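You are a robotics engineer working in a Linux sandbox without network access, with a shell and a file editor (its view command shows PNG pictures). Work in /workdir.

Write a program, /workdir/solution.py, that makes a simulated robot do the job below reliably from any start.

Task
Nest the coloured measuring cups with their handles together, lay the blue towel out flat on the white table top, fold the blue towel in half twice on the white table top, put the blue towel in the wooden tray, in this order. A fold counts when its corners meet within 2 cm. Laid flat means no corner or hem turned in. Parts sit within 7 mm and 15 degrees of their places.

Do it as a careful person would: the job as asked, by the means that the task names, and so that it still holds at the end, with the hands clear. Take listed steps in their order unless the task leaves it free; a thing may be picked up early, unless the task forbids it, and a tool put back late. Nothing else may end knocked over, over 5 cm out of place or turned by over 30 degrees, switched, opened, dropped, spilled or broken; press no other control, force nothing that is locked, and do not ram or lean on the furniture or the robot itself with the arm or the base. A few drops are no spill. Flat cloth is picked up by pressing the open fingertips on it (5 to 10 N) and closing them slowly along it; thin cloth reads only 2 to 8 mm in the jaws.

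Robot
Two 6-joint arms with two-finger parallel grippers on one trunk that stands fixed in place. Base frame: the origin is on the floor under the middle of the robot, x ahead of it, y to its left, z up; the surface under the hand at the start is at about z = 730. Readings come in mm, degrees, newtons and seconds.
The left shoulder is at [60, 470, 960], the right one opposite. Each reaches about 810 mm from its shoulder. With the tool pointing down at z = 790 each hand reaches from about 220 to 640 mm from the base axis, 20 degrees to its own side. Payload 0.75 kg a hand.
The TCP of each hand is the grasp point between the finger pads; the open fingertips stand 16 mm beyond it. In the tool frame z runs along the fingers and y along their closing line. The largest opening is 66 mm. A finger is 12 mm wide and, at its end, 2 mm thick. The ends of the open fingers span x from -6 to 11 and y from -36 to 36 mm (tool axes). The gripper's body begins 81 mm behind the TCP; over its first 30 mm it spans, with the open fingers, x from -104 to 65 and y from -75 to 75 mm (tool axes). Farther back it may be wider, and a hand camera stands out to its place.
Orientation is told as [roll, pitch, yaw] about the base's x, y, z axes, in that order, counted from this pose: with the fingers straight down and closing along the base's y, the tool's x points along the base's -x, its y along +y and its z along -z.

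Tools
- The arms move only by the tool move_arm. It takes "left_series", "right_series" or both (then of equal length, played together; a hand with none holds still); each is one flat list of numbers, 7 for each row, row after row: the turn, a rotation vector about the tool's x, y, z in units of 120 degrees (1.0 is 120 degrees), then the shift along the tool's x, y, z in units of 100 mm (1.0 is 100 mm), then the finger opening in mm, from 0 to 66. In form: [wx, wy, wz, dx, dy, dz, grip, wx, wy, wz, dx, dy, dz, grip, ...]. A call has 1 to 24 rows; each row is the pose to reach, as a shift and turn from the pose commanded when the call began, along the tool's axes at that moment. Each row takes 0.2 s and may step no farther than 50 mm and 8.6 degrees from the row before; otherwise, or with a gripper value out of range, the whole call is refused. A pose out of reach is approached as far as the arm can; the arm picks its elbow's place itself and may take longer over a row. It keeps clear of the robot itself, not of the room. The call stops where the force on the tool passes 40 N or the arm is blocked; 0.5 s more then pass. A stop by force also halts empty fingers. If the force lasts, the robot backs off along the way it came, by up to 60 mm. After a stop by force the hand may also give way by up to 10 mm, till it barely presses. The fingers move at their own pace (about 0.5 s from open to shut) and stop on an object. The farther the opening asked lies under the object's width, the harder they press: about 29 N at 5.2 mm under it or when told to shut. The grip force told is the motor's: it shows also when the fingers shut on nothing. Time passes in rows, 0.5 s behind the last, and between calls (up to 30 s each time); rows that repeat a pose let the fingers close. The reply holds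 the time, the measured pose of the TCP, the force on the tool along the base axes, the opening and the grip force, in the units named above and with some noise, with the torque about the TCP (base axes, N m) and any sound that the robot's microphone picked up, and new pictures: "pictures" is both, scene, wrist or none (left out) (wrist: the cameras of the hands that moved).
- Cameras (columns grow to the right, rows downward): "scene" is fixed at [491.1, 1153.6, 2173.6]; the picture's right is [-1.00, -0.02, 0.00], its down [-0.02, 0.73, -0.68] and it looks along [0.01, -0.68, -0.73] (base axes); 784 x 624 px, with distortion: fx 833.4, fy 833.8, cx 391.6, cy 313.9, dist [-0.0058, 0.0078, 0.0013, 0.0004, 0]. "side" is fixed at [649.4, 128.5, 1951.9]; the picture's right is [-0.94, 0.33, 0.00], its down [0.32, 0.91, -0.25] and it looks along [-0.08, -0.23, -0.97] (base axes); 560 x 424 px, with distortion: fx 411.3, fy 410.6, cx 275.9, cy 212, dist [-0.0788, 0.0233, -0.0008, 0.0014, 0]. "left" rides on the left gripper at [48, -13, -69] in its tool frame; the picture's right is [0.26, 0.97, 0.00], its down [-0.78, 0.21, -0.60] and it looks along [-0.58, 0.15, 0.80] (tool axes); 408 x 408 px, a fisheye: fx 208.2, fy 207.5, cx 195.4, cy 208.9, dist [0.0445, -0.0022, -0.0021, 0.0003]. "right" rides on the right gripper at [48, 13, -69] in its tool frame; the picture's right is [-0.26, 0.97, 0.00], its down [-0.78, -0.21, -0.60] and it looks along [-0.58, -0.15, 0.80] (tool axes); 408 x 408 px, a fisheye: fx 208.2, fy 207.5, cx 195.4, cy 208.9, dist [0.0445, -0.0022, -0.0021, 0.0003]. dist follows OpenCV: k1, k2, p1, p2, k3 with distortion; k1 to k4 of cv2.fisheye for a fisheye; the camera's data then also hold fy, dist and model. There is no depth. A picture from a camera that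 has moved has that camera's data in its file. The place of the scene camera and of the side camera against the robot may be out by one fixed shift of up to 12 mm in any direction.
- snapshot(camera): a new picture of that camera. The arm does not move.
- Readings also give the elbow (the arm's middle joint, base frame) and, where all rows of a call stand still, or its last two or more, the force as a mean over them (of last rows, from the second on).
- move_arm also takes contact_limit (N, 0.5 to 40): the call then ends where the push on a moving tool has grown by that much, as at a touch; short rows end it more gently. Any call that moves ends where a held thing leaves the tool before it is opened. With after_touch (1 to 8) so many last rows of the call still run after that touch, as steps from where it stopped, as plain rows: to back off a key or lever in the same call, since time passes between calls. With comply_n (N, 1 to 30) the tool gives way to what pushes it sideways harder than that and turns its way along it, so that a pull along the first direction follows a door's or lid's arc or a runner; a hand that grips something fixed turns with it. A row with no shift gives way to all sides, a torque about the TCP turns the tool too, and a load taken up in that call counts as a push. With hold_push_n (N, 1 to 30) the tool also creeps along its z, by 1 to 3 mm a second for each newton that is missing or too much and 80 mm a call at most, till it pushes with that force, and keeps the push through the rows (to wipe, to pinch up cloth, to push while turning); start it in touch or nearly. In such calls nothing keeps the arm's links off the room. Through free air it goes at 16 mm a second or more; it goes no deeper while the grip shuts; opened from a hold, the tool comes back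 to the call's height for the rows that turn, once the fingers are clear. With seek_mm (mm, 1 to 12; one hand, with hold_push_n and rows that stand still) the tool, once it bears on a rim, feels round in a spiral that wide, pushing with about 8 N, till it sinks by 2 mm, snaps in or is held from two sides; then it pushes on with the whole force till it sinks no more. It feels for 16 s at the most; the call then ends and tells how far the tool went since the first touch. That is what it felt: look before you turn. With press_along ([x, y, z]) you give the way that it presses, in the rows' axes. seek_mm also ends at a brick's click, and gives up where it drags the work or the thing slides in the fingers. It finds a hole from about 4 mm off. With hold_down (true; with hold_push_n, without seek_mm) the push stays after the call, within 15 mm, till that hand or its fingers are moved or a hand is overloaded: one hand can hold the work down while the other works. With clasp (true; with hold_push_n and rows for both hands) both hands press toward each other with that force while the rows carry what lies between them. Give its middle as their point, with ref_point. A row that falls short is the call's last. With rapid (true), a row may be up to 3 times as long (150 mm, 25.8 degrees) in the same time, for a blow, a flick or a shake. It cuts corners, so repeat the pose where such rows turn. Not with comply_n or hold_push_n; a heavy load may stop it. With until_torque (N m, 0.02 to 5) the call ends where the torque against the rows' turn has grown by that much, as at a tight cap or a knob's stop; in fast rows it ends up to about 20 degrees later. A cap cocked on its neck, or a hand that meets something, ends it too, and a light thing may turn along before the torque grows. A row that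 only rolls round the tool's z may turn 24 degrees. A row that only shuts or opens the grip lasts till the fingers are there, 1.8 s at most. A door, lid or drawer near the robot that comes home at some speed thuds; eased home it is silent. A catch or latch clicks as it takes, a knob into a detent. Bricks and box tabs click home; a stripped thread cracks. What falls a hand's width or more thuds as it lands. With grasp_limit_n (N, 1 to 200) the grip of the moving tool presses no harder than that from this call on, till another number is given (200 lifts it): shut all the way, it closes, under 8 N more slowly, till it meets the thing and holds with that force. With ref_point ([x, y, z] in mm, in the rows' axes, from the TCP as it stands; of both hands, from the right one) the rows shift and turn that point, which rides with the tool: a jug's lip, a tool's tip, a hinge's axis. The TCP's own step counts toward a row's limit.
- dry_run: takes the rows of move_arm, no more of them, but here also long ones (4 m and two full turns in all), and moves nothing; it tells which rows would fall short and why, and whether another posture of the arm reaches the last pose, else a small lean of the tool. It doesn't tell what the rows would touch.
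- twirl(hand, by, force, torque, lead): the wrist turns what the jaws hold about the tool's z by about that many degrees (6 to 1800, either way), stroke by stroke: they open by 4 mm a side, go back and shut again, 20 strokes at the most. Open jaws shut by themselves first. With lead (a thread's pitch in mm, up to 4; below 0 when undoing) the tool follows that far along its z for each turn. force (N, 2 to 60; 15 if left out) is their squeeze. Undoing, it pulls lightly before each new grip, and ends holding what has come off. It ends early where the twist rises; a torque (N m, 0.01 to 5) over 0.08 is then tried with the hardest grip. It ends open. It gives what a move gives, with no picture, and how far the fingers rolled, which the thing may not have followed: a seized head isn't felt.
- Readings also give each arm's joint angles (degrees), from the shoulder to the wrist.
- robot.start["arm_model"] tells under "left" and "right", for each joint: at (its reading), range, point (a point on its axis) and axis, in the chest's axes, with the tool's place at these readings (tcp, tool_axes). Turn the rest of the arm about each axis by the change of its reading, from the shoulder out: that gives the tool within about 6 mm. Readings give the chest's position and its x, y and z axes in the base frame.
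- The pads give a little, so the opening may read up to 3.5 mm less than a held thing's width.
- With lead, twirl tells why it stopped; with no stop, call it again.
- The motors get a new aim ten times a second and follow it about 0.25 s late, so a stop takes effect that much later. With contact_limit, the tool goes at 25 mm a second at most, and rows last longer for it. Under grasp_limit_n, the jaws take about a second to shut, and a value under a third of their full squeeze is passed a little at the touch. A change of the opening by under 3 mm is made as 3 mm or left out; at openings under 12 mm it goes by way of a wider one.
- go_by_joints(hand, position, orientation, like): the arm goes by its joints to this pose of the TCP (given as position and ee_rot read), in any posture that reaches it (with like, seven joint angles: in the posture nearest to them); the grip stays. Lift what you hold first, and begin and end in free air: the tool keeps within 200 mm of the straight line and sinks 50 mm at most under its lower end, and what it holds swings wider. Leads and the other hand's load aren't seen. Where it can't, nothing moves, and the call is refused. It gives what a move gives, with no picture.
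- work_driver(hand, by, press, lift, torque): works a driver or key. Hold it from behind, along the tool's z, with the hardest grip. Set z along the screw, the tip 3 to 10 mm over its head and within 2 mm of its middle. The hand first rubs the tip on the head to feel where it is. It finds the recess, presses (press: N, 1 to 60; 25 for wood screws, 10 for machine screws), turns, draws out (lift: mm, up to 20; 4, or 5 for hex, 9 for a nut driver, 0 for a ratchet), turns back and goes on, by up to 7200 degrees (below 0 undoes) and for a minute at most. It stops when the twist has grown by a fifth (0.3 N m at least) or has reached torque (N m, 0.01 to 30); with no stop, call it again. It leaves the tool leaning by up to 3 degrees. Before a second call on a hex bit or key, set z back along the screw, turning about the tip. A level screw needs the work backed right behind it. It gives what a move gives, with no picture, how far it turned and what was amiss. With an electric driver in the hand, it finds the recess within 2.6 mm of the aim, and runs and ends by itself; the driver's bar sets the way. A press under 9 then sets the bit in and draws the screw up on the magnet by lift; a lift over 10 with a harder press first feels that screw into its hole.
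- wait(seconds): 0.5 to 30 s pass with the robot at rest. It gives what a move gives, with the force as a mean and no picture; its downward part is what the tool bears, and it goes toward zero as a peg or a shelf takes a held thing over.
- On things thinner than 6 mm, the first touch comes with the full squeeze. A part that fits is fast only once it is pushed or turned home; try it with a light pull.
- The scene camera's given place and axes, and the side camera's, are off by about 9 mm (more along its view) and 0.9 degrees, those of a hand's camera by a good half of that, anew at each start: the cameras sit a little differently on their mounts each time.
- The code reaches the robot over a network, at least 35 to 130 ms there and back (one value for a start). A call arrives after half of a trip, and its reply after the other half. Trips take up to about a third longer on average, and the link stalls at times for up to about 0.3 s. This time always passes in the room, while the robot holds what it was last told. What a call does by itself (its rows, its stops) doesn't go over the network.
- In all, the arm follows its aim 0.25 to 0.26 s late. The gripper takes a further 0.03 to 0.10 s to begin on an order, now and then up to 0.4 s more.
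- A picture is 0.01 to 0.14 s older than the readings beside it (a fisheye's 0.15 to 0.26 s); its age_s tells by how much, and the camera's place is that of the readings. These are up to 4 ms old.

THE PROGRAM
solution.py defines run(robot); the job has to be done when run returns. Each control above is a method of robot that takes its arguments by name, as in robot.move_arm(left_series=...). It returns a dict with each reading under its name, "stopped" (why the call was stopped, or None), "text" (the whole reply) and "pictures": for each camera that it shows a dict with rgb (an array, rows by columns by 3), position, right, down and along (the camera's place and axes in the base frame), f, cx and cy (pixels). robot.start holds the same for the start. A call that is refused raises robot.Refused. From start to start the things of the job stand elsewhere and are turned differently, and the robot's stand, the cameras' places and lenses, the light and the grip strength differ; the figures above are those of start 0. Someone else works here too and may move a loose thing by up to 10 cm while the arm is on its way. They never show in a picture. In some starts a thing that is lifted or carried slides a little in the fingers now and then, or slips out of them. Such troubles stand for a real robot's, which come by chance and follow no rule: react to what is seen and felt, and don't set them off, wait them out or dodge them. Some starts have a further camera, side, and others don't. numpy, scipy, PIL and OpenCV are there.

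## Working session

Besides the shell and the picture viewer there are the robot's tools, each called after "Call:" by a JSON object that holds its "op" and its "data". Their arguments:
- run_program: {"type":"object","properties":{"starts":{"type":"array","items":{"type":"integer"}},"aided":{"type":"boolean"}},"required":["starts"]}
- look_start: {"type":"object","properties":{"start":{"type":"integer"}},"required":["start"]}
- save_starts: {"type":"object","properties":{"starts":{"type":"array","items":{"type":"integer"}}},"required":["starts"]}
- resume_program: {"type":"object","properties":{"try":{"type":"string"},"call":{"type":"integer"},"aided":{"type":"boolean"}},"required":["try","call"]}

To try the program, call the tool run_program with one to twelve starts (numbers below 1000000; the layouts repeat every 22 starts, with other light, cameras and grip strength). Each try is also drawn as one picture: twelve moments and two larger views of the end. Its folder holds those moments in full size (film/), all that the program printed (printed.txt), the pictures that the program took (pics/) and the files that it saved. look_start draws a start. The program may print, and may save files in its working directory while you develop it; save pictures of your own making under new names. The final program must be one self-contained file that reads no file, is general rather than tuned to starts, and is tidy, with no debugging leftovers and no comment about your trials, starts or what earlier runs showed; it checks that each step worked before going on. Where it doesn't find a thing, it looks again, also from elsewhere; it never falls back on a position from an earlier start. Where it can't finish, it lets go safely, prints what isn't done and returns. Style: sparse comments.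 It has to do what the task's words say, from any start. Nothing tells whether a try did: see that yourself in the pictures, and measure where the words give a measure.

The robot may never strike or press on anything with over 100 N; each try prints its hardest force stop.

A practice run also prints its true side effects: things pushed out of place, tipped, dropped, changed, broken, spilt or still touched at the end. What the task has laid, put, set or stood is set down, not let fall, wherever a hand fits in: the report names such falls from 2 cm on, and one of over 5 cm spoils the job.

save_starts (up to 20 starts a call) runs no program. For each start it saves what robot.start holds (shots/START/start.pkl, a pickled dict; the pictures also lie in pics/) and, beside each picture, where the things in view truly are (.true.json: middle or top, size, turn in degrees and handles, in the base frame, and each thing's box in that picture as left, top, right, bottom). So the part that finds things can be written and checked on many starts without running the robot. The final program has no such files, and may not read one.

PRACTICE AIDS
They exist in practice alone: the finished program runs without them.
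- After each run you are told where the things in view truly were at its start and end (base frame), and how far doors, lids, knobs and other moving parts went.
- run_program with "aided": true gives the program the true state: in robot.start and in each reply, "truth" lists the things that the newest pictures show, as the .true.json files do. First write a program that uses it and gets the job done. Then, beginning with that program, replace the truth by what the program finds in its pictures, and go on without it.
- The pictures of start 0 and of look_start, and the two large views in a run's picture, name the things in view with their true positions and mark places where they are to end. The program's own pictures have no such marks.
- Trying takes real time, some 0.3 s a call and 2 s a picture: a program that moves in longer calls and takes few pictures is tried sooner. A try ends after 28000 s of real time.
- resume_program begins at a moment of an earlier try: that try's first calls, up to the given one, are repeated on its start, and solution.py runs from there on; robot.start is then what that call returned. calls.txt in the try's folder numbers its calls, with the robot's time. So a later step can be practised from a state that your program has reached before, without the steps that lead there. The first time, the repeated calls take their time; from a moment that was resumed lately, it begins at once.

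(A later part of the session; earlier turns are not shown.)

```bash
cd /workdir && cat src/p7_towel.py
```

```text
# ---------------------------------------------------------------- spreading, folding and stowing the towel

class Fold:
    """A fold made by pinching both ends of its crease, lifting, and laying the doubled towel down again.

    The crease ends up at place, with the cloth trailing toward the given bearing. The hands face each other (1) or
    stand back to back (-1). Stations are distances from place, heights, and rolls of the hands.
    """

    def __init__(self, opening, push, insets, facing, place, room, trailing, leans, stations):
        self.opening, self.push, self.insets, self.facing = opening, push, insets, facing
        self.place, self.room, self.trailing, self.leans, self.stations = place, room, trailing, leans, stations


FOLDS = [Fold(50, 5.0, (19, 19), 1, (335, -25), 166, -8, (10, 3),
              [(190, 230, 10), (275, 225, 15), (255, 202, 15), (215, 190, 15), (185, 173, 15), (140, 140, 20),
               (70, 70, 25), (20, 10, 28)]),
         Fold(66, 4.0, (17, 25), -1, (420, -80), 215, 78, (20, 10),
              [(100, 150, 10), (185, 145, 15), (172, 126, 15), (142, 113, 15), (115, 96, 18), (70, 62, 22), (20, 12, 22)])]
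SIZES = [(WIDTH - 7, LENGTH - 7), (LENGTH / 2 - 6, WIDTH - 2), (LENGTH / 2, WIDTH / 2)]
HANG = 262.0


class Towel:
    def __init__(self, rig, cups):
        self.rig, self.cups = rig, cups
        self.sides = {rig.left: 1, rig.right: -1}
        self.tray = self.heights = self.lane = self.near = None
        self.middle = -90.0
        self.laid = []
        self.misses = self.trails = self.lays = 0
        self.scoop = 42, 5, 80  # DEBUG

    # What is where

    def look_at_tray(self, pictures=1):
        """Finds the tray and notes how high things stand on the table. Returns the pictures."""
        rig, arm, views = self.rig, self.rig.right, []
        arm.grip = OPEN
        place = at((450, -470), 0) if self.tray is None else self.tray[:3, 3]
        for aside in ((0, -70), (90, 0), (-90, 0), (0, 150)):
            bring(rig, {arm: outstretched(arm, fingertips(at(place[:2] + aside, TABLE + 270), 90))})
            views += rig.look(arm)
            tray = find_tray(views)
            if tray is not None:
                self.tray = tray
                if len(views) >= pictures and norm((tray[:3, 3] - place)[:2]) < 45 + 100 * (len(views) > 1):
                    break
        if self.tray is None:
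            raise Trouble("the tray is not to be seen")
        outside = (np.abs(carry(inv(self.tray), MAP)[..., :2]) - np.array(TRAY[:2]) / 2).max(-1)
        self.heights = np.float32(np.where(outside > 0, 0, np.where(outside > -12, TRAY[2], TRAY_FLOOR)))
        for cup in self.cups:
            for point, radius in zip(*cup.footprint()):
                self.heights[norm((MAP - point)[..., :2]) < radius] = cup.foot + cup.height - TABLE
        lane, ys = self.heights[:, np.abs(MAP[0, :, 0] - 430) < 150].any(1), MAP[:, 0, 1]
        self.lane = ys[lane & (ys < -90)].max(initial=-400), ys[lane & (ys > -90)].min(initial=220)
        self.middle = np.clip(np.mean(self.lane), -130, -55)
        return views

    def chart(self, *places):
        """Looks down from each of the places, which give a point and a yaw per arm."""
        views = []
        for place in places:
            for arm in place:
                arm.grip = OPEN
            bring(self.rig, {arm: outstretched(arm, fingertips(at(point, TABLE + 235), yaw)) for arm, (point, yaw) in place.items()})
            views += self.rig.look(*place)
        return Chart(views)

    def scan(self):
        chart = self.chart(*[{arm: ((x, self.middle + 15 + side * aside), -10 * side) for arm, side in self.sides.items()}
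                             for x, aside in ((335, 150), (490, 170))])
        self.near = near_edge(chart.views) if self.near is None else self.near
        return chart

    def touches(self, T):
        points = carry(T, HAND)
        heights = on_map(cv2.dilate(self.heights, disc(7)), points[None])[0]
        return ((heights > TRAY_FLOOR) & (points[:, 2] < TABLE + heights + 8)).any()

    # Taking hold and letting go

    def pinch_pose(self, arm, bites, slack=20, flips=(0,)):
        """The easiest pose for one of the pinches, each a point and the bearing of its ridge; or None."""
        options = []
        for rank, (point, yaw) in enumerate(bites):
            point = at(point, TABLE + min(TRAY_FLOOR, on_map(self.heights, point[None, None])[0, 0]))
            for twist, flip, lean in itertools.product(range(-slack, slack + 1, 10), flips, (0, 10, -10, 20, -20, 28, -28, 35, -35)):
                T = fingertips(point, yaw + twist + flip, lean)
                if strain(arm, T) < 578 and clearance(T) > 0:
                    options.append((15 * rank + abs(lean) + 2 * abs(twist) + 0.1 * flip + 0.6 * max(0, strain(arm, T) - 550), T))
        for _, T in sorted(options, key=lambda option: option[0]):
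            qs = [reach_for(arm, shifted(T, UP * h)) for h in (0, 80)]
            if all(q is not None and arm.room(q) > 2 and q[4] > 12 for q in qs) and not self.touches(T):
                return T
        return None

    def bites(self, chart, corner):
        """Pinches at the corner; after a miss they lie farther in and come in the other order."""
        bites = [(point + heading(corner.inward) * 5 * (self.misses % 4), yaw) for point, yaw in chart.bites(corner, PINCH)]
        return bites[::-1] if self.misses % 2 else bites

    def pinch(self, poses):
        rig, arms = self.rig, list(poses)
        hover(rig, poses, PINCH)
        alight(rig, poses)
        rub(rig, arms, 9, PRESS + 1.5 * (self.misses % 3))
        nip(rig, arms)
        print('   shut', [(arm.name, tip_of(poses[arm]).round(), arm.width, arm.squeeze) for arm in poses])  # DEBUG
        self.misses += 1
        if not all(arm.holds() for arm in arms):
            rub(rig, arms, PINCH)
            raise Trouble("a pinch missed the towel")
        sweep(rig, [{arm: shifted(arm.wanted(), UP * h) for arm in arms} for h in (8, 25, 70)], 35)
        note(rig.robot, 'pinch', w=[(arm.name, arm.width, arm.squeeze) for arm in poses])  # DEBUG
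        self.misses = 0

    def withdraw(self, arms):
        """Opens the hands that are low and lifts them clear."""
        arms = [arm for arm in arms if tip_of(arm.wanted())[2] < TABLE + 110]
        if arms:
            self.rig.fingers(arms, PINCH)
            self.rig.follow({arm: [outstretched(arm, shifted(arm.wanted(), UP * h)) for h in (25, 100)] for arm in arms})

    def retried(self, arm, attempt):
        """Lets one hand try up to three times while the other keeps its hold."""
        for retries in (2, 1, 0):
            try:
                return attempt()
            except Trouble as trouble:
                if not retries or not any(other.holds() for other in self.rig.arms if other is not arm):
                    raise
                print(trouble)
                self.withdraw([arm])

    def let_go(self):
        """Lays down whatever the hands still hold and lifts them clear."""
        rig, paths = self.rig, {}
        holding = [arm for arm in rig.arms if arm.holds()]
        self.withdraw([arm for arm in rig.arms if arm not in holding])
        if len(holding) == 1:
            park(rig, rig.left if holding[0] is rig.right else rig.right)
        for arm in holding:
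            spot = tip = tip_of(arm.wanted())
            if tip[2] > TABLE + 130:
                aside = 180 if len(holding) == 2 else 80
                spot = at(tip[:2].clip((320, self.middle - aside), (520, self.middle + aside)), 0)
            low = TABLE + 18 + on_map(cv2.dilate(self.heights, disc(45)), spot[None, None])[0, 0]
            yaw = bearing(arm.wanted()[:3, 1]) - 90
            paths[arm] = [outstretched(arm, fingertips(at(spot, z), yaw)) for z in ((tip[2] + low) / 2, low)]
        if holding:
            rig.follow(paths, step=25)
            self.withdraw(holding)

    # From a heap to a bare hem

    def grab(self, chart):
        """Pinches the heap with the right hand, best by the corner that has trailed. Else the left hand draws it nearer."""
        rig = self.rig
        corners = sorted(chart.corners, key=lambda corner: corner.tip[1] * (-1 if self.trails else 1) - 20 * corner.square)
        inside = MAP[cv2.erode(chart.mask, disc(20)) > 0][::60]
        spots = [self.bites(chart, corner) for corner in corners]
        spots += [[(point, 45), (point, -45)] for point in inside[norm(inside - rig.right.shoulder).argsort()]]
        for arm, other in (rig.arms[::-1], rig.arms):
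            for bites in spots[self.misses // 2:] + spots:
                grasp = self.pinch_pose(arm, bites, 40)
                if grasp is not None:
                    park(rig, other)
                    self.pinch({arm: grasp})
                    if arm is rig.left:
                        sweep(rig, [{arm: outstretched(arm, fingertips(np.array([380, -60, TABLE + 250]), -45))}])
                    return
        raise Trouble("the towel is out of reach")

    def trail(self):
        """Hangs the towel from the right hand and draws it out so that its lowest corner trails. Returns its length."""
        rig, left, right = self.rig, self.rig.left, self.rig.right
        top = np.array([360, 88, TABLE + 535])
        bring(rig, {right: outstretched(right, fingertips(np.array([380, -120, TABLE + 300]), 20, 20, 50))})
        sweep(rig, [{right: fingertips(top, 60, 80)}], 30)
        left.grip = OPEN
        bring(rig, {left: fingertips(np.array([370, 320, TABLE + 140]), -92, 40)})
        length = hanging_length(rig.look(left)[0], tip_of(right.tool()))
        note(rig.robot, 'hang', length=length, tip=tip_of(right.tool()))  # DEBUG
        scale = np.clip(length + 20, 320, 520)
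        sweep(rig, [{right: outstretched(right, fingertips(np.array([x, top[1] - scale * run, TABLE + scale * height]), yaw, 22))}
                    for x, run, height, yaw in ((358, 0.04, 0.94, 65), (355, 0.21, 0.8, 75), (350, 0.58, 0.51, 90), (340, 0.94, 0.21, 90))])
        return length

    def take_end(self):
        """Pinches the trailing corner with the left hand."""
        left = self.rig.left
        chart = self.chart({left: ((310, 0), 0)}, {left: ((390, -60), 0)})
        corner = max(chart.corners, key=lambda corner: corner.tip[1], default=None)
        if corner is None:
            raise Trouble("the towel's lowest corner is not to be seen")
        note(self.rig.robot, 'end', corner=corner.__dict__)  # DEBUG
        grasp = self.pinch_pose(left, self.bites(chart, corner), 40)
        if grasp is None:
            raise Trouble("the towel's lowest corner is out of reach")
        self.pinch({left: grasp})

    def take_hem(self):
        """Pinches the far end of the long hem that starts in the left hand. Returns the hem, or None if it is covered."""
        right = self.rig.right
        chart = self.chart({right: ((310, self.middle - 150), 10)}, {right: ((350, self.middle - 20), 20)})
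        held = at(tip_of(self.rig.left.tool()), TABLE) + 28 * heading(90)
        options = [(chart.hem(held, corner.tip), corner) for corner in chart.corners
                   if 370 < norm(corner.tip - held) < 460 and corner.tip[0] < held[0] - 120]
        score, corner = max(options, key=lambda option: option[0], default=(0, None))
        note(self.rig.robot, 'hem', score=score, held=held, corner=corner and corner.__dict__)  # DEBUG
        grips = self.corner_grips(chart, {right: corner}, corner.tip - held) if score > 0.6 else None
        if grips is None:
            return None
        self.pinch(grips)
        return corner.tip - held

    def double_over(self, chart):
        """Lays the towel out doubled along a diagonal, which bares a long hem, and opens it by that hem."""
        rig, left, right = self.rig, self.rig.left, self.rig.right
        self.laid = []
        self.grab(chart)
        if not right.holds():
            return self.let_go()
        length = self.trail()
        self.trails += 1
        if length < 395 - 5 * self.trails:
            return self.let_go()
        self.retried(left, self.take_end)
        self.trails = 0

        def pair(x, height, width):
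            return {arm: outstretched(arm, fingertips(np.array([x, self.middle - 12 + side * width / 2, TABLE + height]), -90 * side, 10))
                    for arm, side in self.sides.items()}

        width = min(norm(tip_of(left.tool()) - tip_of(right.tool())), 410)
        sweep(rig, [pair(340, 240, width)], 25)
        width = tauten(rig, lambda width: pair(330, 320, width), width, 455, 18)
        self.drape_away(lambda x, height: pair(x, height, width), 235 if width > 385 else HANG)
        self.withdraw([right])
        hem = self.retried(right, self.take_hem)
        return self.withdraw([left]) if hem is None else self.lay_roughly(hem)

    # From a bare hem to a flat towel

    def hems(self, chart):
        """Long hems that lie on top: how promising each is, its corners from the left, and whether it is the near one."""
        found = []
        for a, b in itertools.permutations(chart.corners, 2):
            if 335 < norm(b.tip - a.tip) < 455 and abs((b.tip - a.tip)[1]) > 200:
                score, near = chart.hem(a.tip, b.tip), b.tip[1] < a.tip[1]
                print('   hem', a.tip[:2], b.tip[:2], round(score, 2), a.square, b.square, round(chart.bulge(a.tip, b.tip)))  # DEBUG
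                if score > 0.6:
                    score += 2 * (a.square and b.square) - chart.bulge(a.tip, b.tip) / 20
                    score -= 1.2 * (near == self.laid[-1] if self.laid else not near) + 2.5 * (self.laid[-3:] == [near] * 3)
                    found.append((score, (a, b) if near else (b, a), near))
        return sorted(found, key=lambda option: -option[0])

    @staticmethod
    def crease_lean(arm, point, yaw):
        return next((lean for lean in range(20, 36, 2) if strain(arm, fingertips(point, yaw, lean)) < 556), 36)

    def threshold(self):
        """The least x at which the hands may start to lay the towel away from the robot."""
        return max(self.near - 20, 225)

    def site(self):
        """The middle of the place for the flat towel, and the bearing of its short sides."""
        free, taken = (cv2.distanceTransform(np.uint8(mask), cv2.DIST_L2, 5) * CELL for mask in (self.heights == 0, self.heights > 0))
        free -= taken
        s, t = np.meshgrid(np.linspace(-WIDTH / 2, WIDTH / 2 + 60, 12), [-LENGTH / 2, LENGTH / 2])
        best = -math.inf, None
        for angle in (-12, -8, -4, 0):
            d, n = heading(angle), heading(angle + 90)
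            for x, y in itertools.product(range(390, 461, 10), range(-120, -29, 5)):
                middle = np.array([x, y, TABLE])
                sides = middle + s[..., None] * d + t[..., None] * n
                camera = middle - 110 * d + (LENGTH / 2 + 45) * n
                ends = {arm: middle - side * 126 * d for arm, side in self.sides.items()}
                ends = {arm: fingertips(end, angle, self.crease_lean(arm, end, angle)) for arm, end in ends.items()}
                far_corner = norm((middle + WIDTH / 2 * d + LENGTH / 2 * n - self.rig.left.shoulder)[:2])
                margins = np.array([on_map(free, sides).min(), 15 + on_map(free, camera[None, None]).min(),
                                    sides[..., 0].min() - self.near + 15, max(10, 655 - far_corner),
                                    590 - max(strain(arm, T) for arm, T in ends.items()), 20 + 2 * clearance(ends[self.rig.left]), -45 - y])
                best = max(best, (-np.exp(-margins / 10).sum(), (middle, angle)), key=lambda option: option[0])
        return best[1]

    def corner_grips(self, chart, corners, hem):
        """Pinches at the corners whose ridges run along the hem between them, or None."""
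        poses = {}
        for arm, corner in corners.items():
            bites = sorted(self.bites(chart, corner), key=lambda bite: -abs(heading(bite[1]) @ hem))
            poses[arm] = self.pinch_pose(arm, bites, 30, (0, 180))
        return None if any(T is None for T in poses.values()) else poses

    def holding(self, hem, middle, angle, slack):
        """The distance at which the hands about stretch the hem, and their poses as they carry it across the given place."""
        rig, d, n = self.rig, heading(angle), heading(angle + 90)
        yaws = {arm: side * np.clip(side * (yaw_at(arm, arm.wanted()) + wrap(angle - 90 - bearing(hem))), -170, 100)
                for arm, side in self.sides.items()}

        def pair(s, height, width, tilt=0):
            return {arm: outstretched(arm, tilted(fingertips(middle + s * d + side * width / 2 * n + UP * height, yaws[arm]), tilt, angle))
                    for arm, side in self.sides.items()}

        return norm(tip_of(rig.left.wanted()) - tip_of(rig.right.wanted())) + np.clip(LENGTH - 7 - norm(hem), 0, slack), pair

    def drape_away(self, pair, hang):
        """Lays hanging cloth down from the table's near edge on. pair gives the hands' poses for an x and a height."""
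        start = self.threshold()
        sweep(self.rig, [pair(start, 1.25 * hang)], 30)
        sweep(self.rig, [pair(start + x, height) for x, height in draping(hang, hang + 65)])

    def lay_roughly(self, hem):
        """Lays the towel away from the robot by the corners in the hands, which leaves the other two clean."""
        rig = self.rig
        width, pair = self.holding(hem, np.array([0, self.middle, TABLE]), 0, 10)
        self.laid.append(False)
        self.used = 'rough'  # DEBUG
        sweep(rig, [pair(370, 200, width - 10)], 30)
        width = tauten(rig, lambda width: pair(400, 320, width), width - 6, width + 30, 9)
        self.drape_away(lambda x, height: pair(x, height, width), HANG)
        self.withdraw(rig.arms)

    def lay_flat(self, corners):
        """Lifts the towel by its clean near hem and draws it down toward the robot. Tells whether it could try."""
        rig, poses = self.rig, {}
        for (arm, side), corner in zip(self.sides.items(), corners):
            yaw = corner.inward - 45 * side
            point = corner.apex + 11 * heading(yaw) + (3 + PINCH / 2 + 2 * (self.misses % 4)) * heading(yaw + 90 * side)
            poses[arm] = self.pinch_pose(arm, [(point, yaw)], 0, (0, 180))
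            if poses[arm] is None:
                return False
        self.used = 'F'  # DEBUG
        middle, angle = self.site()
        d, n, hang = heading(angle), heading(angle + 90), WIDTH - PINCH - 6
        self.pinch(poses)
        width, pair = self.holding(corners[1].tip - corners[0].tip, middle, angle, 50)
        self.laid.append(True)
        self.lays += 1
        sweep(rig, [pair(-30, 200, width - 10)], 30)
        width = tauten(rig, lambda width: pair(60, 320, width), width - 6, width + 5, 11)
        start = next(s for s in range(290, 0, -10) if norm((middle + s * d + width / 2 * n - rig.left.shoulder)[:2]) < 735)
        end = WIDTH / 2 - hang
        sweep(rig, [pair(start, 1.2 * hang, width)], 30)
        rig.note(rig.robot.wait(seconds=0.7))
        probe(rig, 'hanging', 'scene')  # DEBUG
        sweep(rig, [pair(start - s, height, width, -30 * np.clip(1.5 - 2 * height / hang, 0, 1))
                    for s, height in draping(hang, start - end + 6)])
        for arm in rig.arms:
            arm.trim()
        sweep(rig, [pair(end - 6, 10, width, -30), pair(end, 3, width)], 6)
        # The inner fingertips stay put while the outer ones smooth the hem down.
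        rub(rig, rig.arms, PINCH + 8, 4, -(PINCH / 2 + 10) * d)
        rise(rig, rig.arms)
        return True

    def spread(self, chart):
        """Takes one step toward a flat towel. A hem that hung free in one lay is clean for the next."""
        if len(self.laid) < 9 and not self.trails and chart.area > 0.4 * LENGTH * WIDTH:
            for _, corners, near in self.hems(chart):
                if near and all(corner.square for corner in corners) and self.misses % 4 < 3 and self.lay_flat(corners):
                    return
                hem = corners[1].tip - corners[0].tip
                grips = self.corner_grips(chart, dict(zip(self.rig.arms, corners)), hem)
                if grips is not None:
                    self.pinch(grips)
                    return self.lay_roughly(hem)
        return self.double_over(chart)

    def close_up(self, arm, corner):
        """A pose from which the hand's camera sees the corner from near by."""
        for yaw in np.array([0, -45, 45, -90, 90, -135, 135]) * self.sides[arm]:
            T = outstretched(arm, fingertips(corner - 45 * heading(yaw) + UP * 55, yaw))
            if clearance(T) > 0 and not self.touches(T) and reach_for(arm, T) is not None:
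                return T
        return outstretched(arm, fingertips(corner + UP * 135, 0))

    def corner_views(self, box):
        rig, views = self.rig, []
        for corners in ((box[3], box[2]), (box[0], box[1])):
            poses = {arm: self.close_up(arm, corner) for arm, corner in zip(rig.arms, corners)}
            bring(rig, {arm: shifted(T, UP * 60) for arm, T in poses.items()})
            rig.follow({arm: [T] for arm, T in poses.items()})
            views += rig.look(*rig.arms)
            rig.follow({arm: [shifted(T, UP * 60)] for arm, T in poses.items()})
        return views

    def lies_flat(self, chart):
        """A white corner looks blunt from afar, so a doubtful one is looked at from near by."""
        leeway = 2 * max(0, self.lays - 10)
        error, blunt = chart.flaws(*SIZES[0])
        if error > 12 + leeway or blunt > 17 + leeway or chart.area < (0.95 - leeway / 400) * LENGTH * WIDTH:
            return False
        return blunt < 7 + leeway or Chart(chart.views + self.corner_views(chart.rectangle())).flaws(*SIZES[0])[1] < 8.5 + leeway

    # Folding

    def fold(self, chart, fold):
        """Halves the towel from left to right."""
        rig, box = self.rig, chart.rectangle()
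        ends = np.array([box[0] + box[1], box[2] + box[3]]) / 2
        along = unit(ends[1] - ends[0])
        aside = np.cross(UP, along)
        stripe = math.copysign(6.5, dark_stripe(chart.shade, ends.mean(0) - 35 * along, aside, along))
        ends += np.outer([fold.insets[0], -fold.insets[1]], along)
        width = norm(ends[1] - ends[0])
        leans = [self.crease_lean(arm, end, bearing(along)) for arm, end in zip(rig.arms, ends)]
        leans[0] = max(leans[0], leans[1] - 5 * fold.facing)

        def bar(centre, height, trailing, roll, leans):
            return {arm: tilted(fingertips(centre + side * width / 2 * heading(trailing + 90) + UP * height,
                                           trailing - 90 * side * fold.facing, side * fold.facing * lean), roll, trailing)
                    for (arm, side), lean in zip(self.sides.items(), leans)}

        # The checks, seen from near by, mark the middle line more finely than the outline does.
        hover(rig, bar(ends.mean(0), 0, bearing(aside), 0, leans), fold.opening)
        shade = mosaic(rig.look(*rig.arms), blueness, TABLE + 2)[0]
        shifts = np.array([dark_stripe(shade, end, aside, way * along) for end, way in zip(ends, (1, -1))]) - stripe
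        ends += np.outer(((shifts + CHECKS / 2) % CHECKS - CHECKS / 2).clip(-9, 9), aside)
        middle, lying = ends.mean(0), bearing(ends[1] - ends[0]) + 90
        note(rig.robot, 'crease', ends=ends, shifts=shifts, stripe=stripe, box=box)  # DEBUG
        alight(rig, bar(middle, 0, lying, 0, leans))
        rub(rig, rig.arms, 11, fold.push)
        nip(rig, rig.arms)
        probe(rig, 'shut', 'left', 'right')  # DEBUG
        if not all(arm.holds() and arm.width < 8 for arm in rig.arms):
            rub(rig, rig.arms, fold.opening, fold.push)
            rise(rig, rig.arms)
            raise Trouble("the crease did not come up between the fingers")
        d, (s, height, roll) = heading(fold.trailing), fold.stations[0]
        place = at((fold.place[0], min(fold.place[1], self.lane[1] - fold.room)), TABLE)
        stations = [bar(middle, h, lying, 0, leans) for h in (10, 40, height - 12)]
        stations.append(bar(place + s * d, height, (lying + fold.trailing) / 2, roll, (25, 15)))
        stations += [bar(place + s * d, height, fold.trailing, roll, fold.leans) for s, height, roll in fold.stations[1:]]
        stations = [{arm: outstretched(arm, T) for arm, T in station.items()} for station in stations]
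        sweep(rig, stations[:5])
        probe(rig, 'hanging', 'scene')  # DEBUG
        sweep(rig, stations[5:], 15)
        probe(rig, 'landed', 'scene')  # DEBUG
        rig.fingers(rig.arms, 24)
        rig.follow({arm: [outstretched(arm, shifted(T, UP * height - s * d)) for s, height in ((22, 14), (34, 70))]
                    for arm, T in stations[-1].items()}, step=15)

    # Stowing

    def stow(self, box):
        """Takes the folded towel by the middle of its spine and draws it over the rim into the tray."""
        rig, arm = self.rig, self.rig.right
        depth, push, high = self.scoop
        grasp = scooping if depth > 25 else lambda pin, inward, opening: fingertips(pin, inward)
        inward = bearing(box[2] - box[1]) + 90
        pin = (box[1] + box[2]) / 2 + depth * heading(inward)
        park(rig, rig.left)
        self.look_at_tray()
        hover(rig, {arm: grasp(pin, inward, OPEN)}, OPEN)
        alight(rig, {arm: grasp(pin, inward, OPEN)})
        openings = steps(OPEN, 14)
        stroke(rig, {arm: [shifted(grasp(pin, inward, opening), UP * 2) for opening in openings]}, openings, push)
        nip(rig, [arm])
        probe(rig, 'scooped', 'right')  # DEBUG
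        if not arm.holds():
            raise Trouble("the folded towel did not come up between the fingers")
        centre, across = self.tray[:3, 3], heading(yaw_of(self.tray) + 90)
        points = [pin + UP * 12, pin - 50 * heading(inward) + UP * 0.75 * high]
        points += [centre + s * across + UP * (height - TRAY_FLOOR) for s, height in
                   ((210, high), (100, high), (40, max(50, 0.65 * high)), (-10, 35), (depth - 80, TRAY_FLOOR + 12))]
        tail, stations = pin + 90 * heading(inward), []
        for start, end in zip(points, points[1:]):
            for point in np.linspace(start, end, math.ceil(norm(end - start) / 14), endpoint=False):
                inward = bearing(tail - point)
                tail = point + 90 * heading(inward)
                stations.append({arm: outstretched(arm, grasp(point, inward, 0))})
        k = next(k for k, station in enumerate(stations) if (tip_of(station[arm]) - centre) @ across < 215)  # DEBUG
        sweep(rig, stations[:k]); probe(rig, 'dragged', 'scene'); stations = stations[k:]  # DEBUG
        sweep(rig, stations)
        pin = at(points[-1], centre[2])
        rig.lower({arm: grasp(pin, inward, 0)}, [12, 3])
        probe(rig, 'landed', 'right')  # DEBUG
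        openings = steps(6, 26 if depth > 25 else OPEN)
        stroke(rig, {arm: [shifted(grasp(pin, inward, opening), UP * 3) for opening in openings]}, openings, 1 if depth > 25 else 3)
        rig.move(arm, *[shifted(arm.wanted(), UP * height - s * heading(inward)) for s, height in ((0, 10), (12, 30), (25, 80))], step=12)

    def stowed(self):
        """Tells whether the towel lies folded within the tray, and returns what is seen of it."""
        chart = Chart(self.look_at_tray(2), TABLE + TRAY_FLOOR + 3)
        inside = chart.whole and (np.abs(carry(inv(self.tray), chart.outline)[:, :2]) < np.array(TRAY[:2]) / 2 - 5).all()
        return inside and self.folded(chart, 2), chart

    @staticmethod
    def folded(chart, folds):
        error, blunt = chart.flaws(*SIZES[folds])
        return error < 15 and blunt < 17

    def finish(self):
        folds = None
        self.look_at_tray()
        for _ in range(45):
            try:
                chart = self.scan()
                if not chart.whole:
                    chart = Chart(chart.views + self.look_at_tray(2))
                if not chart.found:
                    raise Trouble("the towel is not to be seen")
                stages = () if folds is None or on_map(self.heights, chart.outline[None]).any() else range(max(folds, 1), min(folds + 2, 3))
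                folds = next((stage for stage in stages if self.folded(chart, stage)), None)
                if folds is None and self.lies_flat(chart):
                    folds, self.laid = 0, []
                if folds is None:
                    self.spread(chart)
                elif folds < 2:
                    self.fold(chart, FOLDS[folds])
                else:
                    self.stow(chart.rectangle())
                    if self.stowed()[0]:
                        return
            except Trouble as trouble:
                print(trouble)
                self.let_go()
        raise Trouble("the towel is not folded in the tray")
```

```bash
cd /workdir && cat src/p6_hands.py
```

```text
# ---------------------------------------------------------------- handling cloth

PINCH = 50.0
NIP = 7.5
PRESS = 5.0


def fingertips(point, yaw, lean=0.0, toward=None):
    """The tool's pose that has the ends of its fingers at point."""
    return hand_pose(point + UP * 6 * abs(math.sin(math.radians(lean))), yaw, lean, toward) @ pose((-PAD, 0, -TIP))


def tip_of(T):
    return carry(T, (PAD, 0, TIP))


def yaw_at(arm, T):
    """The hand's yaw, counted the way its wrist has turned to it."""
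    azimuth = bearing(T[:3, 3] - arm.shoulder)
    return azimuth + wrap(bearing(T[:3, 1]) - 90 - azimuth)


def tilted(T, angle, toward):
    """Turns the tool about its fingertips so that they point more toward the given bearing."""
    return pose(tip_of(T), turn(angle * heading(toward - 90))) @ pose(-tip_of(T)) @ T


def outstretched(arm, T):
    """Leans the tool away from the shoulder as far as the reach demands."""
    toward = bearing(tip_of(T) - arm.shoulder)
    for angle in range(max(0, int(tip_of(T)[2] - arm.shoulder[2]) // 6), 112, 2):
        if strain(arm, tilted(T, angle, toward)) < 563:
            break
    return tilted(T, angle, toward)


def scooping(pin, inward, opening):
    """One fingertip on the folded towel at pin, the other on the table outside its edge."""
    opening = max(opening, 6)
    roll = min(20, math.degrees(math.asin(min(1, 6 / opening))))
    between = -math.cos(math.radians(roll)) * heading(inward) + math.sin(math.radians(roll)) * UP
    return tilted(fingertips(pin + between * opening / 2, inward - 90), roll, inward)


def stroke(rig, paths, openings, push):
    """Presses the fingertips down while they slide through the poses and the openings."""
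    aims, grips, closing = {}, {}, openings[-1] < openings[0]
    for arm, path in paths.items():
        goals = [arm.goal]
        for T in path:
            goals.append(arm.solve(T, goals[-1]))
            if goals[-1] is None:
                raise Trouble(f"the {arm.name} hand cannot reach {T[:3, 3].round()}")
        aims[arm] = arm.aims(goals[:1], push / 2) + arm.aims(goals[:1] * 2 + goals[1:], push)
        grips[arm] = np.r_[[arm.grip] * 3, openings]
    rig.send(aims, grips, landed=True, grasp_limit_n=200 if closing else NIP)


def nip(rig, arms):
    """Shuts the fingers on a ridge of cloth, gently so as not to snarl it."""
    rig.send({arm: [arm.aim] * 3 for arm in arms}, {arm: [0] * 3 for arm in arms}, landed=True, grasp_limit_n=NIP)


def steps(start, end):
    """Openings from start to end, in steps that the gripper makes properly."""
    return np.linspace(start, end, int(abs(end - start) / 4.9) + 1)[1:]


def rub(rig, arms, opening, push=PRESS, slide=0 * UP):
    """Opens or shuts the fingers along the cloth while the hands slide by the given amount."""
    openings = steps(arms[0].grip, opening)
    shares = np.arange(1, len(openings) + 1) / len(openings)
    stroke(rig, {arm: [shifted(arm.wanted(), slide * s) for s in shares] for arm in arms}, openings, push)


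def hover(rig, poses, opening):
    for arm in poses:
        arm.grip = opening
    bring(rig, {arm: shifted(T, UP * 80) for arm, T in poses.items()})
    rig.follow({arm: [shifted(T, UP * h) for h in (55, 38)] for arm, T in poses.items()})


def alight(rig, poses):
    """Comes down from hovering until the fingertips just touch."""
    rig.lower(poses, [20, 10, 2], step=4.6)


def bring(rig, poses):
    goals = {arm: reach_for(arm, T) for arm, T in poses.items()}
    if any(q is None for q in goals.values()):
        raise Trouble("a place is out of reach")
    rig.travel(goals)


def rise(rig, arms, height=70.0):
    rig.follow({arm: [shifted(arm.wanted(), UP * h) for h in (8, 25, height)] for arm in arms})


def sweep(rig, stations, step=20.0):
    """Takes the hands through a list of stations, each a pose per arm, and checks that they still hold."""
    rig.follow({arm: [station[arm] for station in stations] for arm in stations[0]}, step=step)
    if not all(arm.holds() for arm in stations[0]):
        raise Trouble("the towel slipped")


def tauten(rig, pair, width, limit, step):
    """Draws the hands apart until the cloth holds them back. pair gives their poses for a width."""
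    while True:
        sweep(rig, [pair(width)], 30)
        span = norm(tip_of(rig.left.tool()) - tip_of(rig.right.tool()))
        print('      span', round(width), round(width - span, 1), rig.left.force[1], rig.right.force[1])  # DEBUG
        if width - span > 8 or width >= limit:
            return min(width, span + 5)
        width = min(width + step, limit)


def draping(hang, run):
    """Distances and heights along which hanging cloth is laid so that its lower end trails all the time."""
    heights = np.array([1.13, 1.03, 0.97, 0.915, 0.75, 0.5, 0.26, 0.1]) * hang
    trailing = np.array([0, 0, 0.12, 0.2, 0.445, 0.725, 0.91, 0.98]) * hang
    return list(zip(trailing + np.array([0, 0.2, 0.4, 0.6, 0.7, 0.8, 0.9, 0.95]) * (run - hang), heights))
```

```bash
cd /workdir && cat src/p5_cloth.py && cat dev/e2.py && cat dev/devlib.py
```

```text
# ---------------------------------------------------------------- seeing the towel and the tray

LENGTH, WIDTH = 430.0, 292.0
CHECKS = 36.0
TRAY = 290.0, 230.0, 30.0
TRAY_FLOOR = 6.0
MAP = np.stack(np.meshgrid(np.arange(130, 800, CELL), np.arange(-740, 360, CELL), [TABLE]), -1)[:, :, 0]


def disc(radius):
    return cv2.getStructuringElement(cv2.MORPH_ELLIPSE, (2 * round(radius / CELL) + 1,) * 2)


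def on_map(image, points):
    return sample(image, (np.asarray(points)[..., :2] - MAP[0, 0, :2]) / CELL)


def blueness(view):
    r, g, b = cv2.split(view.image)
    return np.minimum(b - r, 3.5 * np.minimum(g - r, b - g)) / (b + r + 0.1)


def woodness(view):
    return np.float32((view.hue > 14) & (view.hue < 48) & (view.saturation > 0.27))


def mosaic(views, measure, level):
    """Lays a measure of the pictures out on MAP, favouring near views. Also tells which cells were seen."""
    points = MAP + UP * (level - TABLE)
    total = weight = 0
    for view in views:
        uv = view.project(points)
        share = sample(unblocked(view), uv) * np.float32(300 / norm(points - view.pose[:3, 3])) ** 8
        total, weight = total + share * sample(measure(view), uv), weight + share
    return total / (weight + 1e-9), weight > 1e-4


def largest_patch(mask):
    count, labels, stats, _ = cv2.connectedComponentsWithStats(np.uint8(mask))
    if count < 2:
        return np.zeros(mask.shape, np.uint8)
    return np.uint8(binary_fill_holes(labels == 1 + stats[1:, cv2.CC_STAT_AREA].argmax()))


def outline_of(mask):
    """The mask's edge as points CELL apart, anticlockwise from above."""
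    contour = max(cv2.findContours(mask, cv2.RETR_EXTERNAL, cv2.CHAIN_APPROX_NONE)[0], key=len)[::-1, 0]
    points = MAP[contour[:, 1], contour[:, 0]]
    points = (points + np.roll(points, 1, 0) + np.roll(points, -1, 0)) / 3
    run = np.r_[0, norm(np.diff(points, axis=0)).cumsum()]
    return np.stack([np.interp(np.arange(0, run[-1], CELL), run, p) for p in points.T], 1)


def line_through(points):
    """A point and a direction, running from the first of the points to the last."""
    dx, dy, x, y = cv2.fitLine(np.float32(points[:, :2]), cv2.DIST_HUBER, 2, 0.01, 0.01)[:, 0]
    along = np.array([dx, dy, 0.0])
    return np.array([x, y, TABLE]), along * (1 if along @ (points[-1] - points[0]) > 0 else -1)


def crossing(first, second):
    (p, u), (q, v) = first, second
    return p + u * np.cross(q - p, v)[2] / (np.cross(u, v)[2] + 1e-9)


class Corner:
    """A place where the outline turns; blunt is how much of its apex is missing."""

    def __init__(self, points):
        middle = len(points) // 2
        for start, end, missing in ((13, 36, 15), (6, 28, 8)):
            before = line_through(points[middle - end:middle - start + 1])
            after = line_through(points[middle + start:middle + end + 1])
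            self.angle = 180 - (bearing(after[1]) - bearing(before[1]) + 90) % 360 + 90
            self.inward = bearing(after[1]) + self.angle / 2
            self.apex = crossing(before, after) if self.angle > 20 else points[middle]
            self.blunt = norm(points - self.apex).min()
            self.tip = self.apex + heading(self.inward) * max(0, self.blunt - 5)
            self.square = abs(self.angle - 90) < 14 and self.blunt < missing
            if self.square:
                break


class Chart:
    """The towel as seen from above."""

    def __init__(self, views, level=TABLE + 1):
        self.views = views
        self.shade, seen = mosaic(views, blueness, level)
        strongest = cv2.dilate(self.shade, disc(7))
        blue = (self.shade > 0.07) & (self.shade > 0.4 * strongest) & (cv2.dilate(strongest, disc(20)) > 0.22)
        self.mask = largest_patch(cv2.morphologyEx(np.uint8(blue), cv2.MORPH_CLOSE, disc(24)))
        self.area = self.mask.sum() * CELL**2
        self.found = self.area > 2500
        self.corners, self.whole = [], False
        if not self.found:
            return
        self.middle = MAP[self.mask > 0].mean(0)
        self.outline = points = outline_of(self.mask)
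        unseen = on_map(cv2.dilate(np.uint8(~seen), disc(12)), points[None])[0] > 0
        self.whole = not unseen.any()
        back, on = unit(points - np.roll(points, 20, 0)), unit(np.roll(points, -20, 0) - points)
        turning = np.degrees(np.arctan2(np.cross(back, on)[:, 2], (back * on).sum(1)))
        for k in np.flatnonzero((turning > 42) & (turning == maximum_filter1d(turning, 41, mode="wrap"))):
            near = np.arange(k - 36, k + 37) % len(points)
            if not unseen[near[23:-23]].any():
                self.corners.append(Corner(points[near]))

    def hem(self, start, end):
        """From 0 to 1, how well the checks to the left of this line run along it."""
        along = unit(end - start)
        s, t = np.meshgrid(np.arange(30, norm(end - start) - 30, CELL), np.arange(8, 62, CELL))
        points = start + s[..., None] * along + t[..., None] * np.cross(UP, along)
        strip, cloth = on_map(self.shade, points), on_map(self.mask, points)
        size = 27, 27
        level = cv2.blur(strip, size)
        stripes = sum(cv2.blur((cv2.blur(strip, way) - level) ** 2, size) for way in ((27, 1), (1, 27)))
        return float((cloth * stripes / (cv2.blur((strip - level) ** 2, size) + 1e-4)).mean())

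    def weave(self, point):
        """The bearing of the checks around this point, give or take right angles."""
        slope = cv2.Sobel(self.shade, -1, 1, 0) + 1j * cv2.Sobel(self.shade, -1, 0, 1)
        weights = np.exp(-(norm(MAP - point) / 28) ** 2) * self.mask
        return math.degrees(np.angle((weights * slope**4 / (np.abs(slope) ** 2 + 1e-6)).sum())) / 4

    def bites(self, corner, opening):
        """The two pinches nearest to the corner that have both fingertips on the cloth and a ridge along the weave."""
        points = MAP[norm(MAP - corner.tip) < 90]
        cloth, found = cv2.erode(self.mask, disc(3)), []
        first = corner.inward + (self.weave(corner.tip + 32 * heading(corner.inward)) - corner.inward) % 90
        for yaw in (first, first - 90):
            pads = np.array([s * heading(yaw) + t * opening / 2 * heading(yaw + 90) for s in (-8, 8) for t in (-1, 1)])
            costs = norm(points - corner.tip) + 100 * (1 - on_map(cloth, points[:, None] + pads)).sum(1)
            found.append((costs.min(), points[costs.argmin()], yaw))
        return [(point, yaw) for _, point, yaw in sorted(found, key=lambda option: option[0])]

    def bulge(self, start, end):
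        """How far the outline keeps away from this line."""
        return norm(np.linspace(start, end, 30)[:, None] - self.outline).min(1).max()

    def rectangle(self):
        """The corners of four lines fitted to the outline, anticlockwise from the near left one."""
        points = self.outline
        box = np.array([at(p, TABLE) for p in cv2.boxPoints(cv2.minAreaRect(np.float32(points[:, :2])))])
        box = box if np.cross(box[1] - box[0], box[2] - box[1])[2] > 0 else box[::-1]
        for _ in range(2):
            ways = unit(np.roll(box, -1, 0) - box)
            nearest = np.cross(ways, points[:, None] - box)[..., 2].argmin(1)
            sides = [points[nearest == k] for k in range(4)]
            if min(map(len, sides)) >= 10:
                lines = [line_through(side[(side @ way).argsort()]) for side, way in zip(sides, ways)]
                box = np.array([crossing(lines[k - 1], lines[k]) for k in range(4)])
        return np.roll(box, -(box[:, 1] - box[:, 0]).argmax(), 0)

    def flaws(self, deep, wide):
        """How far the outline is from a rectangle of this size, and how much of its bluntest corner is missing."""
        if not self.whole:
            return math.inf, math.inf
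        box, points, apexes, blunts, skews = self.rectangle(), self.outline, [], [], []
        for k in range(4):
            outward = unit(unit(box[k] - box[k - 1]) + unit(box[k] - box[k - 3]))
            near = points[((points @ outward).argmax() + np.arange(-36, 37)) % len(points)]
            before, after = line_through(near[:24]), line_through(near[49:])
            apexes.append(crossing(before, after))
            blunts.append(((apexes[-1] - near) @ outward).min())
            skews.append(abs(wrap(bearing(after[1]) - bearing(before[1]) - 90)))
        sides = np.roll(apexes, -1, 0) - apexes
        dent = np.cross(unit(sides), points[:, None] - apexes)[..., 2].min(1).max()
        print('   flaws', norm(sides), round(dent), np.round(skews), np.round(blunts))  # DEBUG
        return max(dent, *skews, *np.abs(norm(sides) - [wide, deep] * 2) - 2), max(blunts)


def dark_stripe(shade, point, way, along):
    """How far along way the middle of the nearest dark stripe lies from point."""
    s, t = np.meshgrid(np.arange(-CHECKS, CHECKS + 1, CELL), np.arange(8, 62, CELL))
    profile, weights = on_map(shade, point + s[..., None] * way + t[..., None] * along).mean(0), np.hanning(s.shape[1])
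    wave = (profile - np.average(profile, weights=weights)) * weights * np.exp(2j * np.pi * s[0] / CHECKS)
    return np.angle(wave.sum()) * CHECKS / (2 * np.pi)


def hanging_length(view, top):
    """How far the towel reaches down from top, seen from the left."""
    aside, down = np.meshgrid(np.arange(-130, 131, CELL), np.arange(0, top[2] - TABLE, CELL))
    uv = view.project(top + aside[..., None] * heading(0) - down[..., None] * UP)
    blue = cv2.morphologyEx(np.uint8(sample(blueness(view), uv) > 0.08), cv2.MORPH_CLOSE, disc(20))
    return down[largest_patch(blue) > 0].max(initial=0)


def find_tray(views):
    """The tray's pose, with x along it, or None."""
    wood, seen = mosaic(views, woodness, TABLE + TRAY[2])
    wood = np.float32(np.where(seen, wood, 0.5))
    x, y = np.meshgrid(*[np.arange(-200, 201, CELL)] * 2)
    best = 0.62, None
    for yaw in range(-90, 90, 3):
        along, across = heading(yaw), heading(yaw + 90)
        outside = np.maximum(np.abs(x * along[0] + y * along[1]) - TRAY[0] / 2, np.abs(x * across[0] + y * across[1]) - TRAY[1] / 2)
        inner, rim, ring = outside < -20, (outside >= -20) & (outside < 0), (outside >= 0) & (outside < 16)
        scores = cv2.filter2D(wood, -1, np.float32(0.2 * inner / inner.sum() + 0.8 * rim / rim.sum() - ring / ring.sum()))
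        cell = np.unravel_index(scores.argmax(), scores.shape)
        if scores[cell] > best[0]:
            best = scores[cell], standing(*MAP[cell][:2], yaw, TABLE + TRAY_FLOOR)
    print('   tray', round(float(best[0]), 2), None if best[1] is None else (best[1][:2, 3], round(yaw_of(best[1]))))  # DEBUG
    return best[1]


def near_edge(views):
    """The x from which on the table is there."""
    top, _ = mosaic(views, lambda view: np.float32((view.saturation < 0.2) | (blueness(view) > 0.07)), TABLE)
    rows = np.abs(MAP[:, 0, 1] + 100) < 200
    gaps = MAP[0, (top[rows].mean(0) < 0.7) & (MAP[0, :, 0] < 330), 0]
    return gaps.max(initial=MAP[0, 0, 0])
import random, traceback, os
def pairs(o):
    c=np.array(o['own_corners']); return round(norm(c[0]-c[1])),round(norm(c[2]-c[3]))
class Dev(Towel):
    used=None; o=None; views=0; stage=0
    def mark(s,m): rec=s.rig.robot; s.out.append(m); print('##',m,len(rec.log)-1,round(rec.t),truth_of(rec))
    def scan(s):
        chart=Towel.scan(s); rec=s.rig.robot; s.o=o=truth_towel(rec); share=chart.area/LENGTH/WIDTH; used,s.used=s.used,None; s.last=used
        note(rec,'scan',share=share,used=used,laid=list(s.laid),truth=o)
        if o is None: s.mark('?')
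        elif used=='F': s.mark('F'+'/'.join(map(str,flaw(o))))
        elif used=='rough': s.mark('r')
        elif used=='f1': s.mark(f'h{max(pairs(o))}')
        elif used=='f2': s.mark(f"q{spread4(np.array(o['own_corners']))}")
        return chart
    def trail(s):
        l=Towel.trail(s); s.mark(f't{l:.0f}'); return l
    def lies_flat(s,chart):
        o=s.o; rec=s.rig.robot
        if o is None or not chart.whole or o['lies_open']<0.93 or chart.area<0.9*LENGTH*WIDTH: return False
        f=flaw(o); fl=chart.flaws(*SIZES[0])
        if fl[0]<20 and fl[1]<20 and s.views<4 and s.last:
            s.views+=1; note(rec,'closeups',flaw=f,flaws=Chart(chart.views+s.corner_views(chart.rectangle())).flaws(*SIZES[0]),far=fl)
        return f.max()<=9 and o['lies_open']>=0.97 or (s.lays>=3 or rec.t>LIMIT-350) and f.max()<=28 and o['lies_open']>=0.95
    def folded(s,chart,folds):
        share=chart.area/LENGTH/WIDTH; note(s.rig.robot,'folded',folds=folds,flaws=chart.flaws(*SIZES[folds]),share=share,truth=truth_towel(s.rig.robot))
        return chart.whole and abs(share*2**folds-0.98)<0.22
    def fold(s,chart,fold):
        k=FOLDS.index(fold)+1; note(s.rig.robot,f'fold{k}',box=chart.rectangle()); Towel.fold(s,chart,fold); s.used=f'f{k}'; s.lays=0
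    def stow(s,box):
        s.scoop=s.R.choice([15,42]),s.R.choice([4,6]),s.R.choice([55,80,110]); note(s.rig.robot,'stow',scoop=s.scoop,box=box); Towel.stow(s,box)
    def stowed(s):
        ok,seen=Towel.stowed(s); o=truth_towel(s.rig.robot); note(s.rig.robot,'stowed',ok=ok,truth=o)
        s.mark(f"s{s.scoop[0]}.{s.scoop[2]}:{o and spread4(np.array(o['own_corners']))}{'+' if ok else '-'}"); return ok,seen
    def let_go(s):
        import sys; e=sys.exc_info()[1]
        if e is not None: note(s.rig.robot,'trouble',e=str(e)); s.used=None; s.mark('!'+str(e)[-9:].replace(' ','_'))
        Towel.let_go(s)
def run(robot):
    global QUIET,NIP; QUIET=True
    rec=Rec(robot); rec.limit=LIMIT; out=[]; R=random.Random(int(abs(robot.start['left_position'][0]*977+robot.start['right_position'][1]*131)*10))
    m=re.search(r'start(\d+)',os.getcwd()); NIP=(7.5,200)[int(m[1])%2] if m else R.choice([7.5,200]); out.append(f'[{NIP}]')
    try:
        rig=Rig(rec); rec.rig=rig; N=Nesting(rig); N.survey(); keep(N,'survey.pkl')
        N.nest(); park(rig,*rig.arms); keep(N); T=Dev(rig,N.cups); T.out=out; T.R=R; T.mark(f'N{round(rec.t)}/{len(N.failed)}')
        for k in range(6):
            try:
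                T.finish(); T.mark(f'DONE{rec.t:.0f}')
                if rec.t>LIMIT-400: break
            except Trouble as e: T.mark('!!'+str(e)[-9:])
            except Exception as e: print(traceback.format_exc()); T.mark('CRASH '+repr(e)[:40]); T.let_go()
    except (Trouble,Timeout) as e: out.append('END '+str(e))
    finally: rec.save(); pickle.dump(RES,open('res.pkl','wb')); say(' '.join(out))
LIMIT=1300

import pickle, time, copy
np.set_printoptions(precision=1, suppress=True, linewidth=200)
say=print
_dbg=[]
def print(*a,**k):
    if 'View' in globals() and not _dbg and QUIET: _dbg.append(open('dbg.txt','w'))
    say(*a,**(dict(file=_dbg[0],flush=True) if _dbg else {}))
QUIET=False
class Timeout(BaseException): pass
class Rec:
    limit=1e9
    def __init__(s, robot):
        s.rig=None; s.base=0; s.robot=robot; s.start=robot.start; s.Refused=robot.Refused; s.log=[('start',{},robot.start)]; s.last=robot.start; s.t=robot.start.get('t',0)
    def __getattr__(s,name):
        f=getattr(s.robot,name)
        def g(**kw):
            if s.t>s.limit: raise Timeout()
            t0=time.time(); r=f(**kw); r['wall']=time.time()-t0; r['arms']=copy.deepcopy([a.__dict__ for a in s.rig.arms]) if s.rig else None; s.log.append((name,kw,r)); s.last=r; s.t=r.get('t',s.t); r.get('stopped') and print('STOP',r['stopped'][:60]); return r
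        return g
    def save(s): print('wall',round(sum(r.get('wall',0) for _,_,r in s.log[1:])),'pics',round(sum(r.get('wall',0) for n,_,r in s.log[1:] if n=='snapshot')),'sim',round(s.t-s.start['t'])); pickle.dump(s.log,open('log.pkl','wb'))
def towel_truth(rec,cam='side'):
    r=rec.snapshot(camera=cam)
    for o in r.get('truth',[]) if isinstance(r.get('truth'),list) else r.get('truth',{}).get('things',[]):
        if 'towel' in o['name']: return o
def things(r):
    t=r.get('truth',[]); return t['things'] if isinstance(t,dict) else t
def true_cups(truth):
    out={}
    D=[120,90,82,70,61,52,39]
    for o in truth:
        if 'measure' in o['name']:
            i=int(np.argmin([abs(o['size'][1]-d) for d in D])); a=math.radians(o['yaw'])
            out[i]=np.array([o['centre'][0]-25*math.cos(a),o['centre'][1]-25*math.sin(a),o['yaw'],*o['foot_top_z'],o['tilt']])
    return out
def keep(obj,name='state.pkl'):
    rig=obj.rig; rb=rig.robot; rig.robot=None
    d=dict(arms=[a.__dict__ for a in rig.arms],cups=[{k:v for k,v in c.__dict__.items() if k not in('pinches','stations')} for c in obj.cups],bare=obj.bare)
    pickle.dump(d,open(name,'wb')); rig.robot=rb
def restore(rec,path):
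    d=pickle.load(open(path,'rb'))
    rig=Rig.__new__(Rig); rig.robot=rec; rig.stopped=None; rig.arms=[]
    for a in d['arms']:
        arm=Arm.__new__(Arm); arm.__dict__.update(a); rig.arms.append(arm)
    rig.left,rig.right=rig.arms; rec.rig=rig
    return rig,d
def gauge(run):
    d=pickle.load(open(f'/workdir/runs/{run}/survey.pkl','rb')); s=int(run.split('start')[1])%22
    import json,glob
    tr={}
    for f in glob.glob(f'/workdir/shots/{s}/pics/*.true.json'):
        t=json.load(open(f)); tr.update(true_cups(t['things'] if isinstance(t,dict) else t))
    ks=[k for k in tr if d['cups'][k]['pose'] is not None]
    A=np.array([tr[k][:2] for k in ks]); B=np.array([d['cups'][k]['pose'][:2,3] for k in ks])
    a,b=A-A.mean(0),B-B.mean(0); th=math.atan2((a[:,0]*b[:,1]-a[:,1]*b[:,0]).sum(),(a*b).sum())
    G=pose((0,0,0),turn(UP*math.degrees(th))); G[:2,3]=B.mean(0)-G[:2,:2]@A.mean(0)
    return G
def tw(rec,G,label='',cam='side'):
    o=towel_truth(rec,cam)
    if o is None: print(label,'towel not in view'); return None
    c=carry(G,o['own_corners']); print(label,'call',len(rec.log)-1+rec.base,c.round().astype(int).tolist(),'open',o['lies_open'],'top',o['top_z'],{k:v for k,v in o.items() if k not in('name','centre','corners','top_z','own_corners','lies_open','box')} or ''); return c
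def resume(rec,run,call):
    """call: number in calls.txt of that run"""
    log=pickle.load(open(f'/workdir/runs/{run}/log.pkl','rb'))
    total=int(open(f'/workdir/runs/{run}/calls.txt').read().strip().split('\n')[-1].split()[0]); i=call-(total-(len(log)-1)); assert i>0
    rig=Rig.__new__(Rig); rig.robot=rec; rig.stopped=None; rig.arms=[]
    for a in log[i][2]['arms']:
        arm=Arm.__new__(Arm); arm.__dict__.update(a); rig.arms.append(arm)
    rig.left,rig.right=rig.arms; rec.rig=rig; rec.base=call
    if 'left_width' in log[i][2]: rig.note(log[i][2])
    return rig
def report(rig): print('   ',*[f'{a.name} {tip_of(a.tool())} err {a.tool()[:3,3]-a.wanted()[:3,3]} w {a.width} g {a.squeeze} f {a.force};' for a in rig.arms])
def shots(rig,*names):
    rig.note(rig.robot.wait(seconds=0.5))
    for n in names: rig.robot.snapshot(camera=n)
def meets(c): print('   meet 0-3',(c[0]-c[3]).round(),'1-2',(c[1]-c[2]).round(),'0-1',(c[0]-c[1]).round(),'3-2',(c[3]-c[2]).round())
def spread4(c): return round(max(norm(a-b) for a in c for b in c))
def truth_of(rec):
    for n,k,r in rec.log[::-1]:
        for o in things(r):
            if 'towel' in o['name']:
                c=np.array(o['own_corners']); d=lambda i,j:round(norm(c[i]-c[j]))
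                return f"open {o['lies_open']} top {o['top_z']} sides {d(0,1),d(1,2),d(2,3),d(3,0)} diag {d(0,2),d(1,3)} {c.astype(int).tolist()}"
        if n=='snapshot': break
    return ''

def truth_towel(rec):
    for n,k,r in rec.log[::-1][:12]:
        for o in things(r):
            if 'towel' in o['name']: return o
def flaw(o):
    """how far each own corner is from the best fitting true rectangle"""
    c=np.array(o['own_corners'])[:,:2]; best=None
    for m in (1,-1):
        A=np.array([[-215,-146*m],[215,-146*m],[215,146*m],[-215,146*m]],float); w=np.ones(4)
        for _ in range(12):
            a,b=A-w@A/w.sum(),c-w@c/w.sum(); th=math.atan2((w*(a[:,0]*b[:,1]-a[:,1]*b[:,0])).sum(),(w[:,None]*a*b).sum())
            e=norm(a@turn(UP*math.degrees(th))[:2,:2].T-b); w=1/(9+e**2)
        if best is None or e.sum()<best.sum(): best=e
    order=sorted(range(4),key=lambda k:(c[k,0]>c[:,0].mean(),-c[k,1]))
    return best[order].round().astype(int)
RES=[]
def probe(rig,label,*cams):
    rec=rig.robot
    if not hasattr(rec,'log'): return
    if cams!=('scene',): rig.note(rec.wait(seconds=0.5))
    for c in cams: rec.snapshot(camera=c)
    note(rec,label,w=[a.width for a in rig.arms],sq=[a.squeeze for a in rig.arms],tips=[tip_of(a.tool()) for a in rig.arms])
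def note(rec,label,**k):
    o=None
    for n,kw,r in rec.log[::-1]:
        if n!='snapshot' or o is not None: break
        o=next((x for x in things(r) if 'towel' in x['name']),None)
    RES.append(dict(label=label,call=len(rec.log)-1,t=rec.t,o=o,**k))
```

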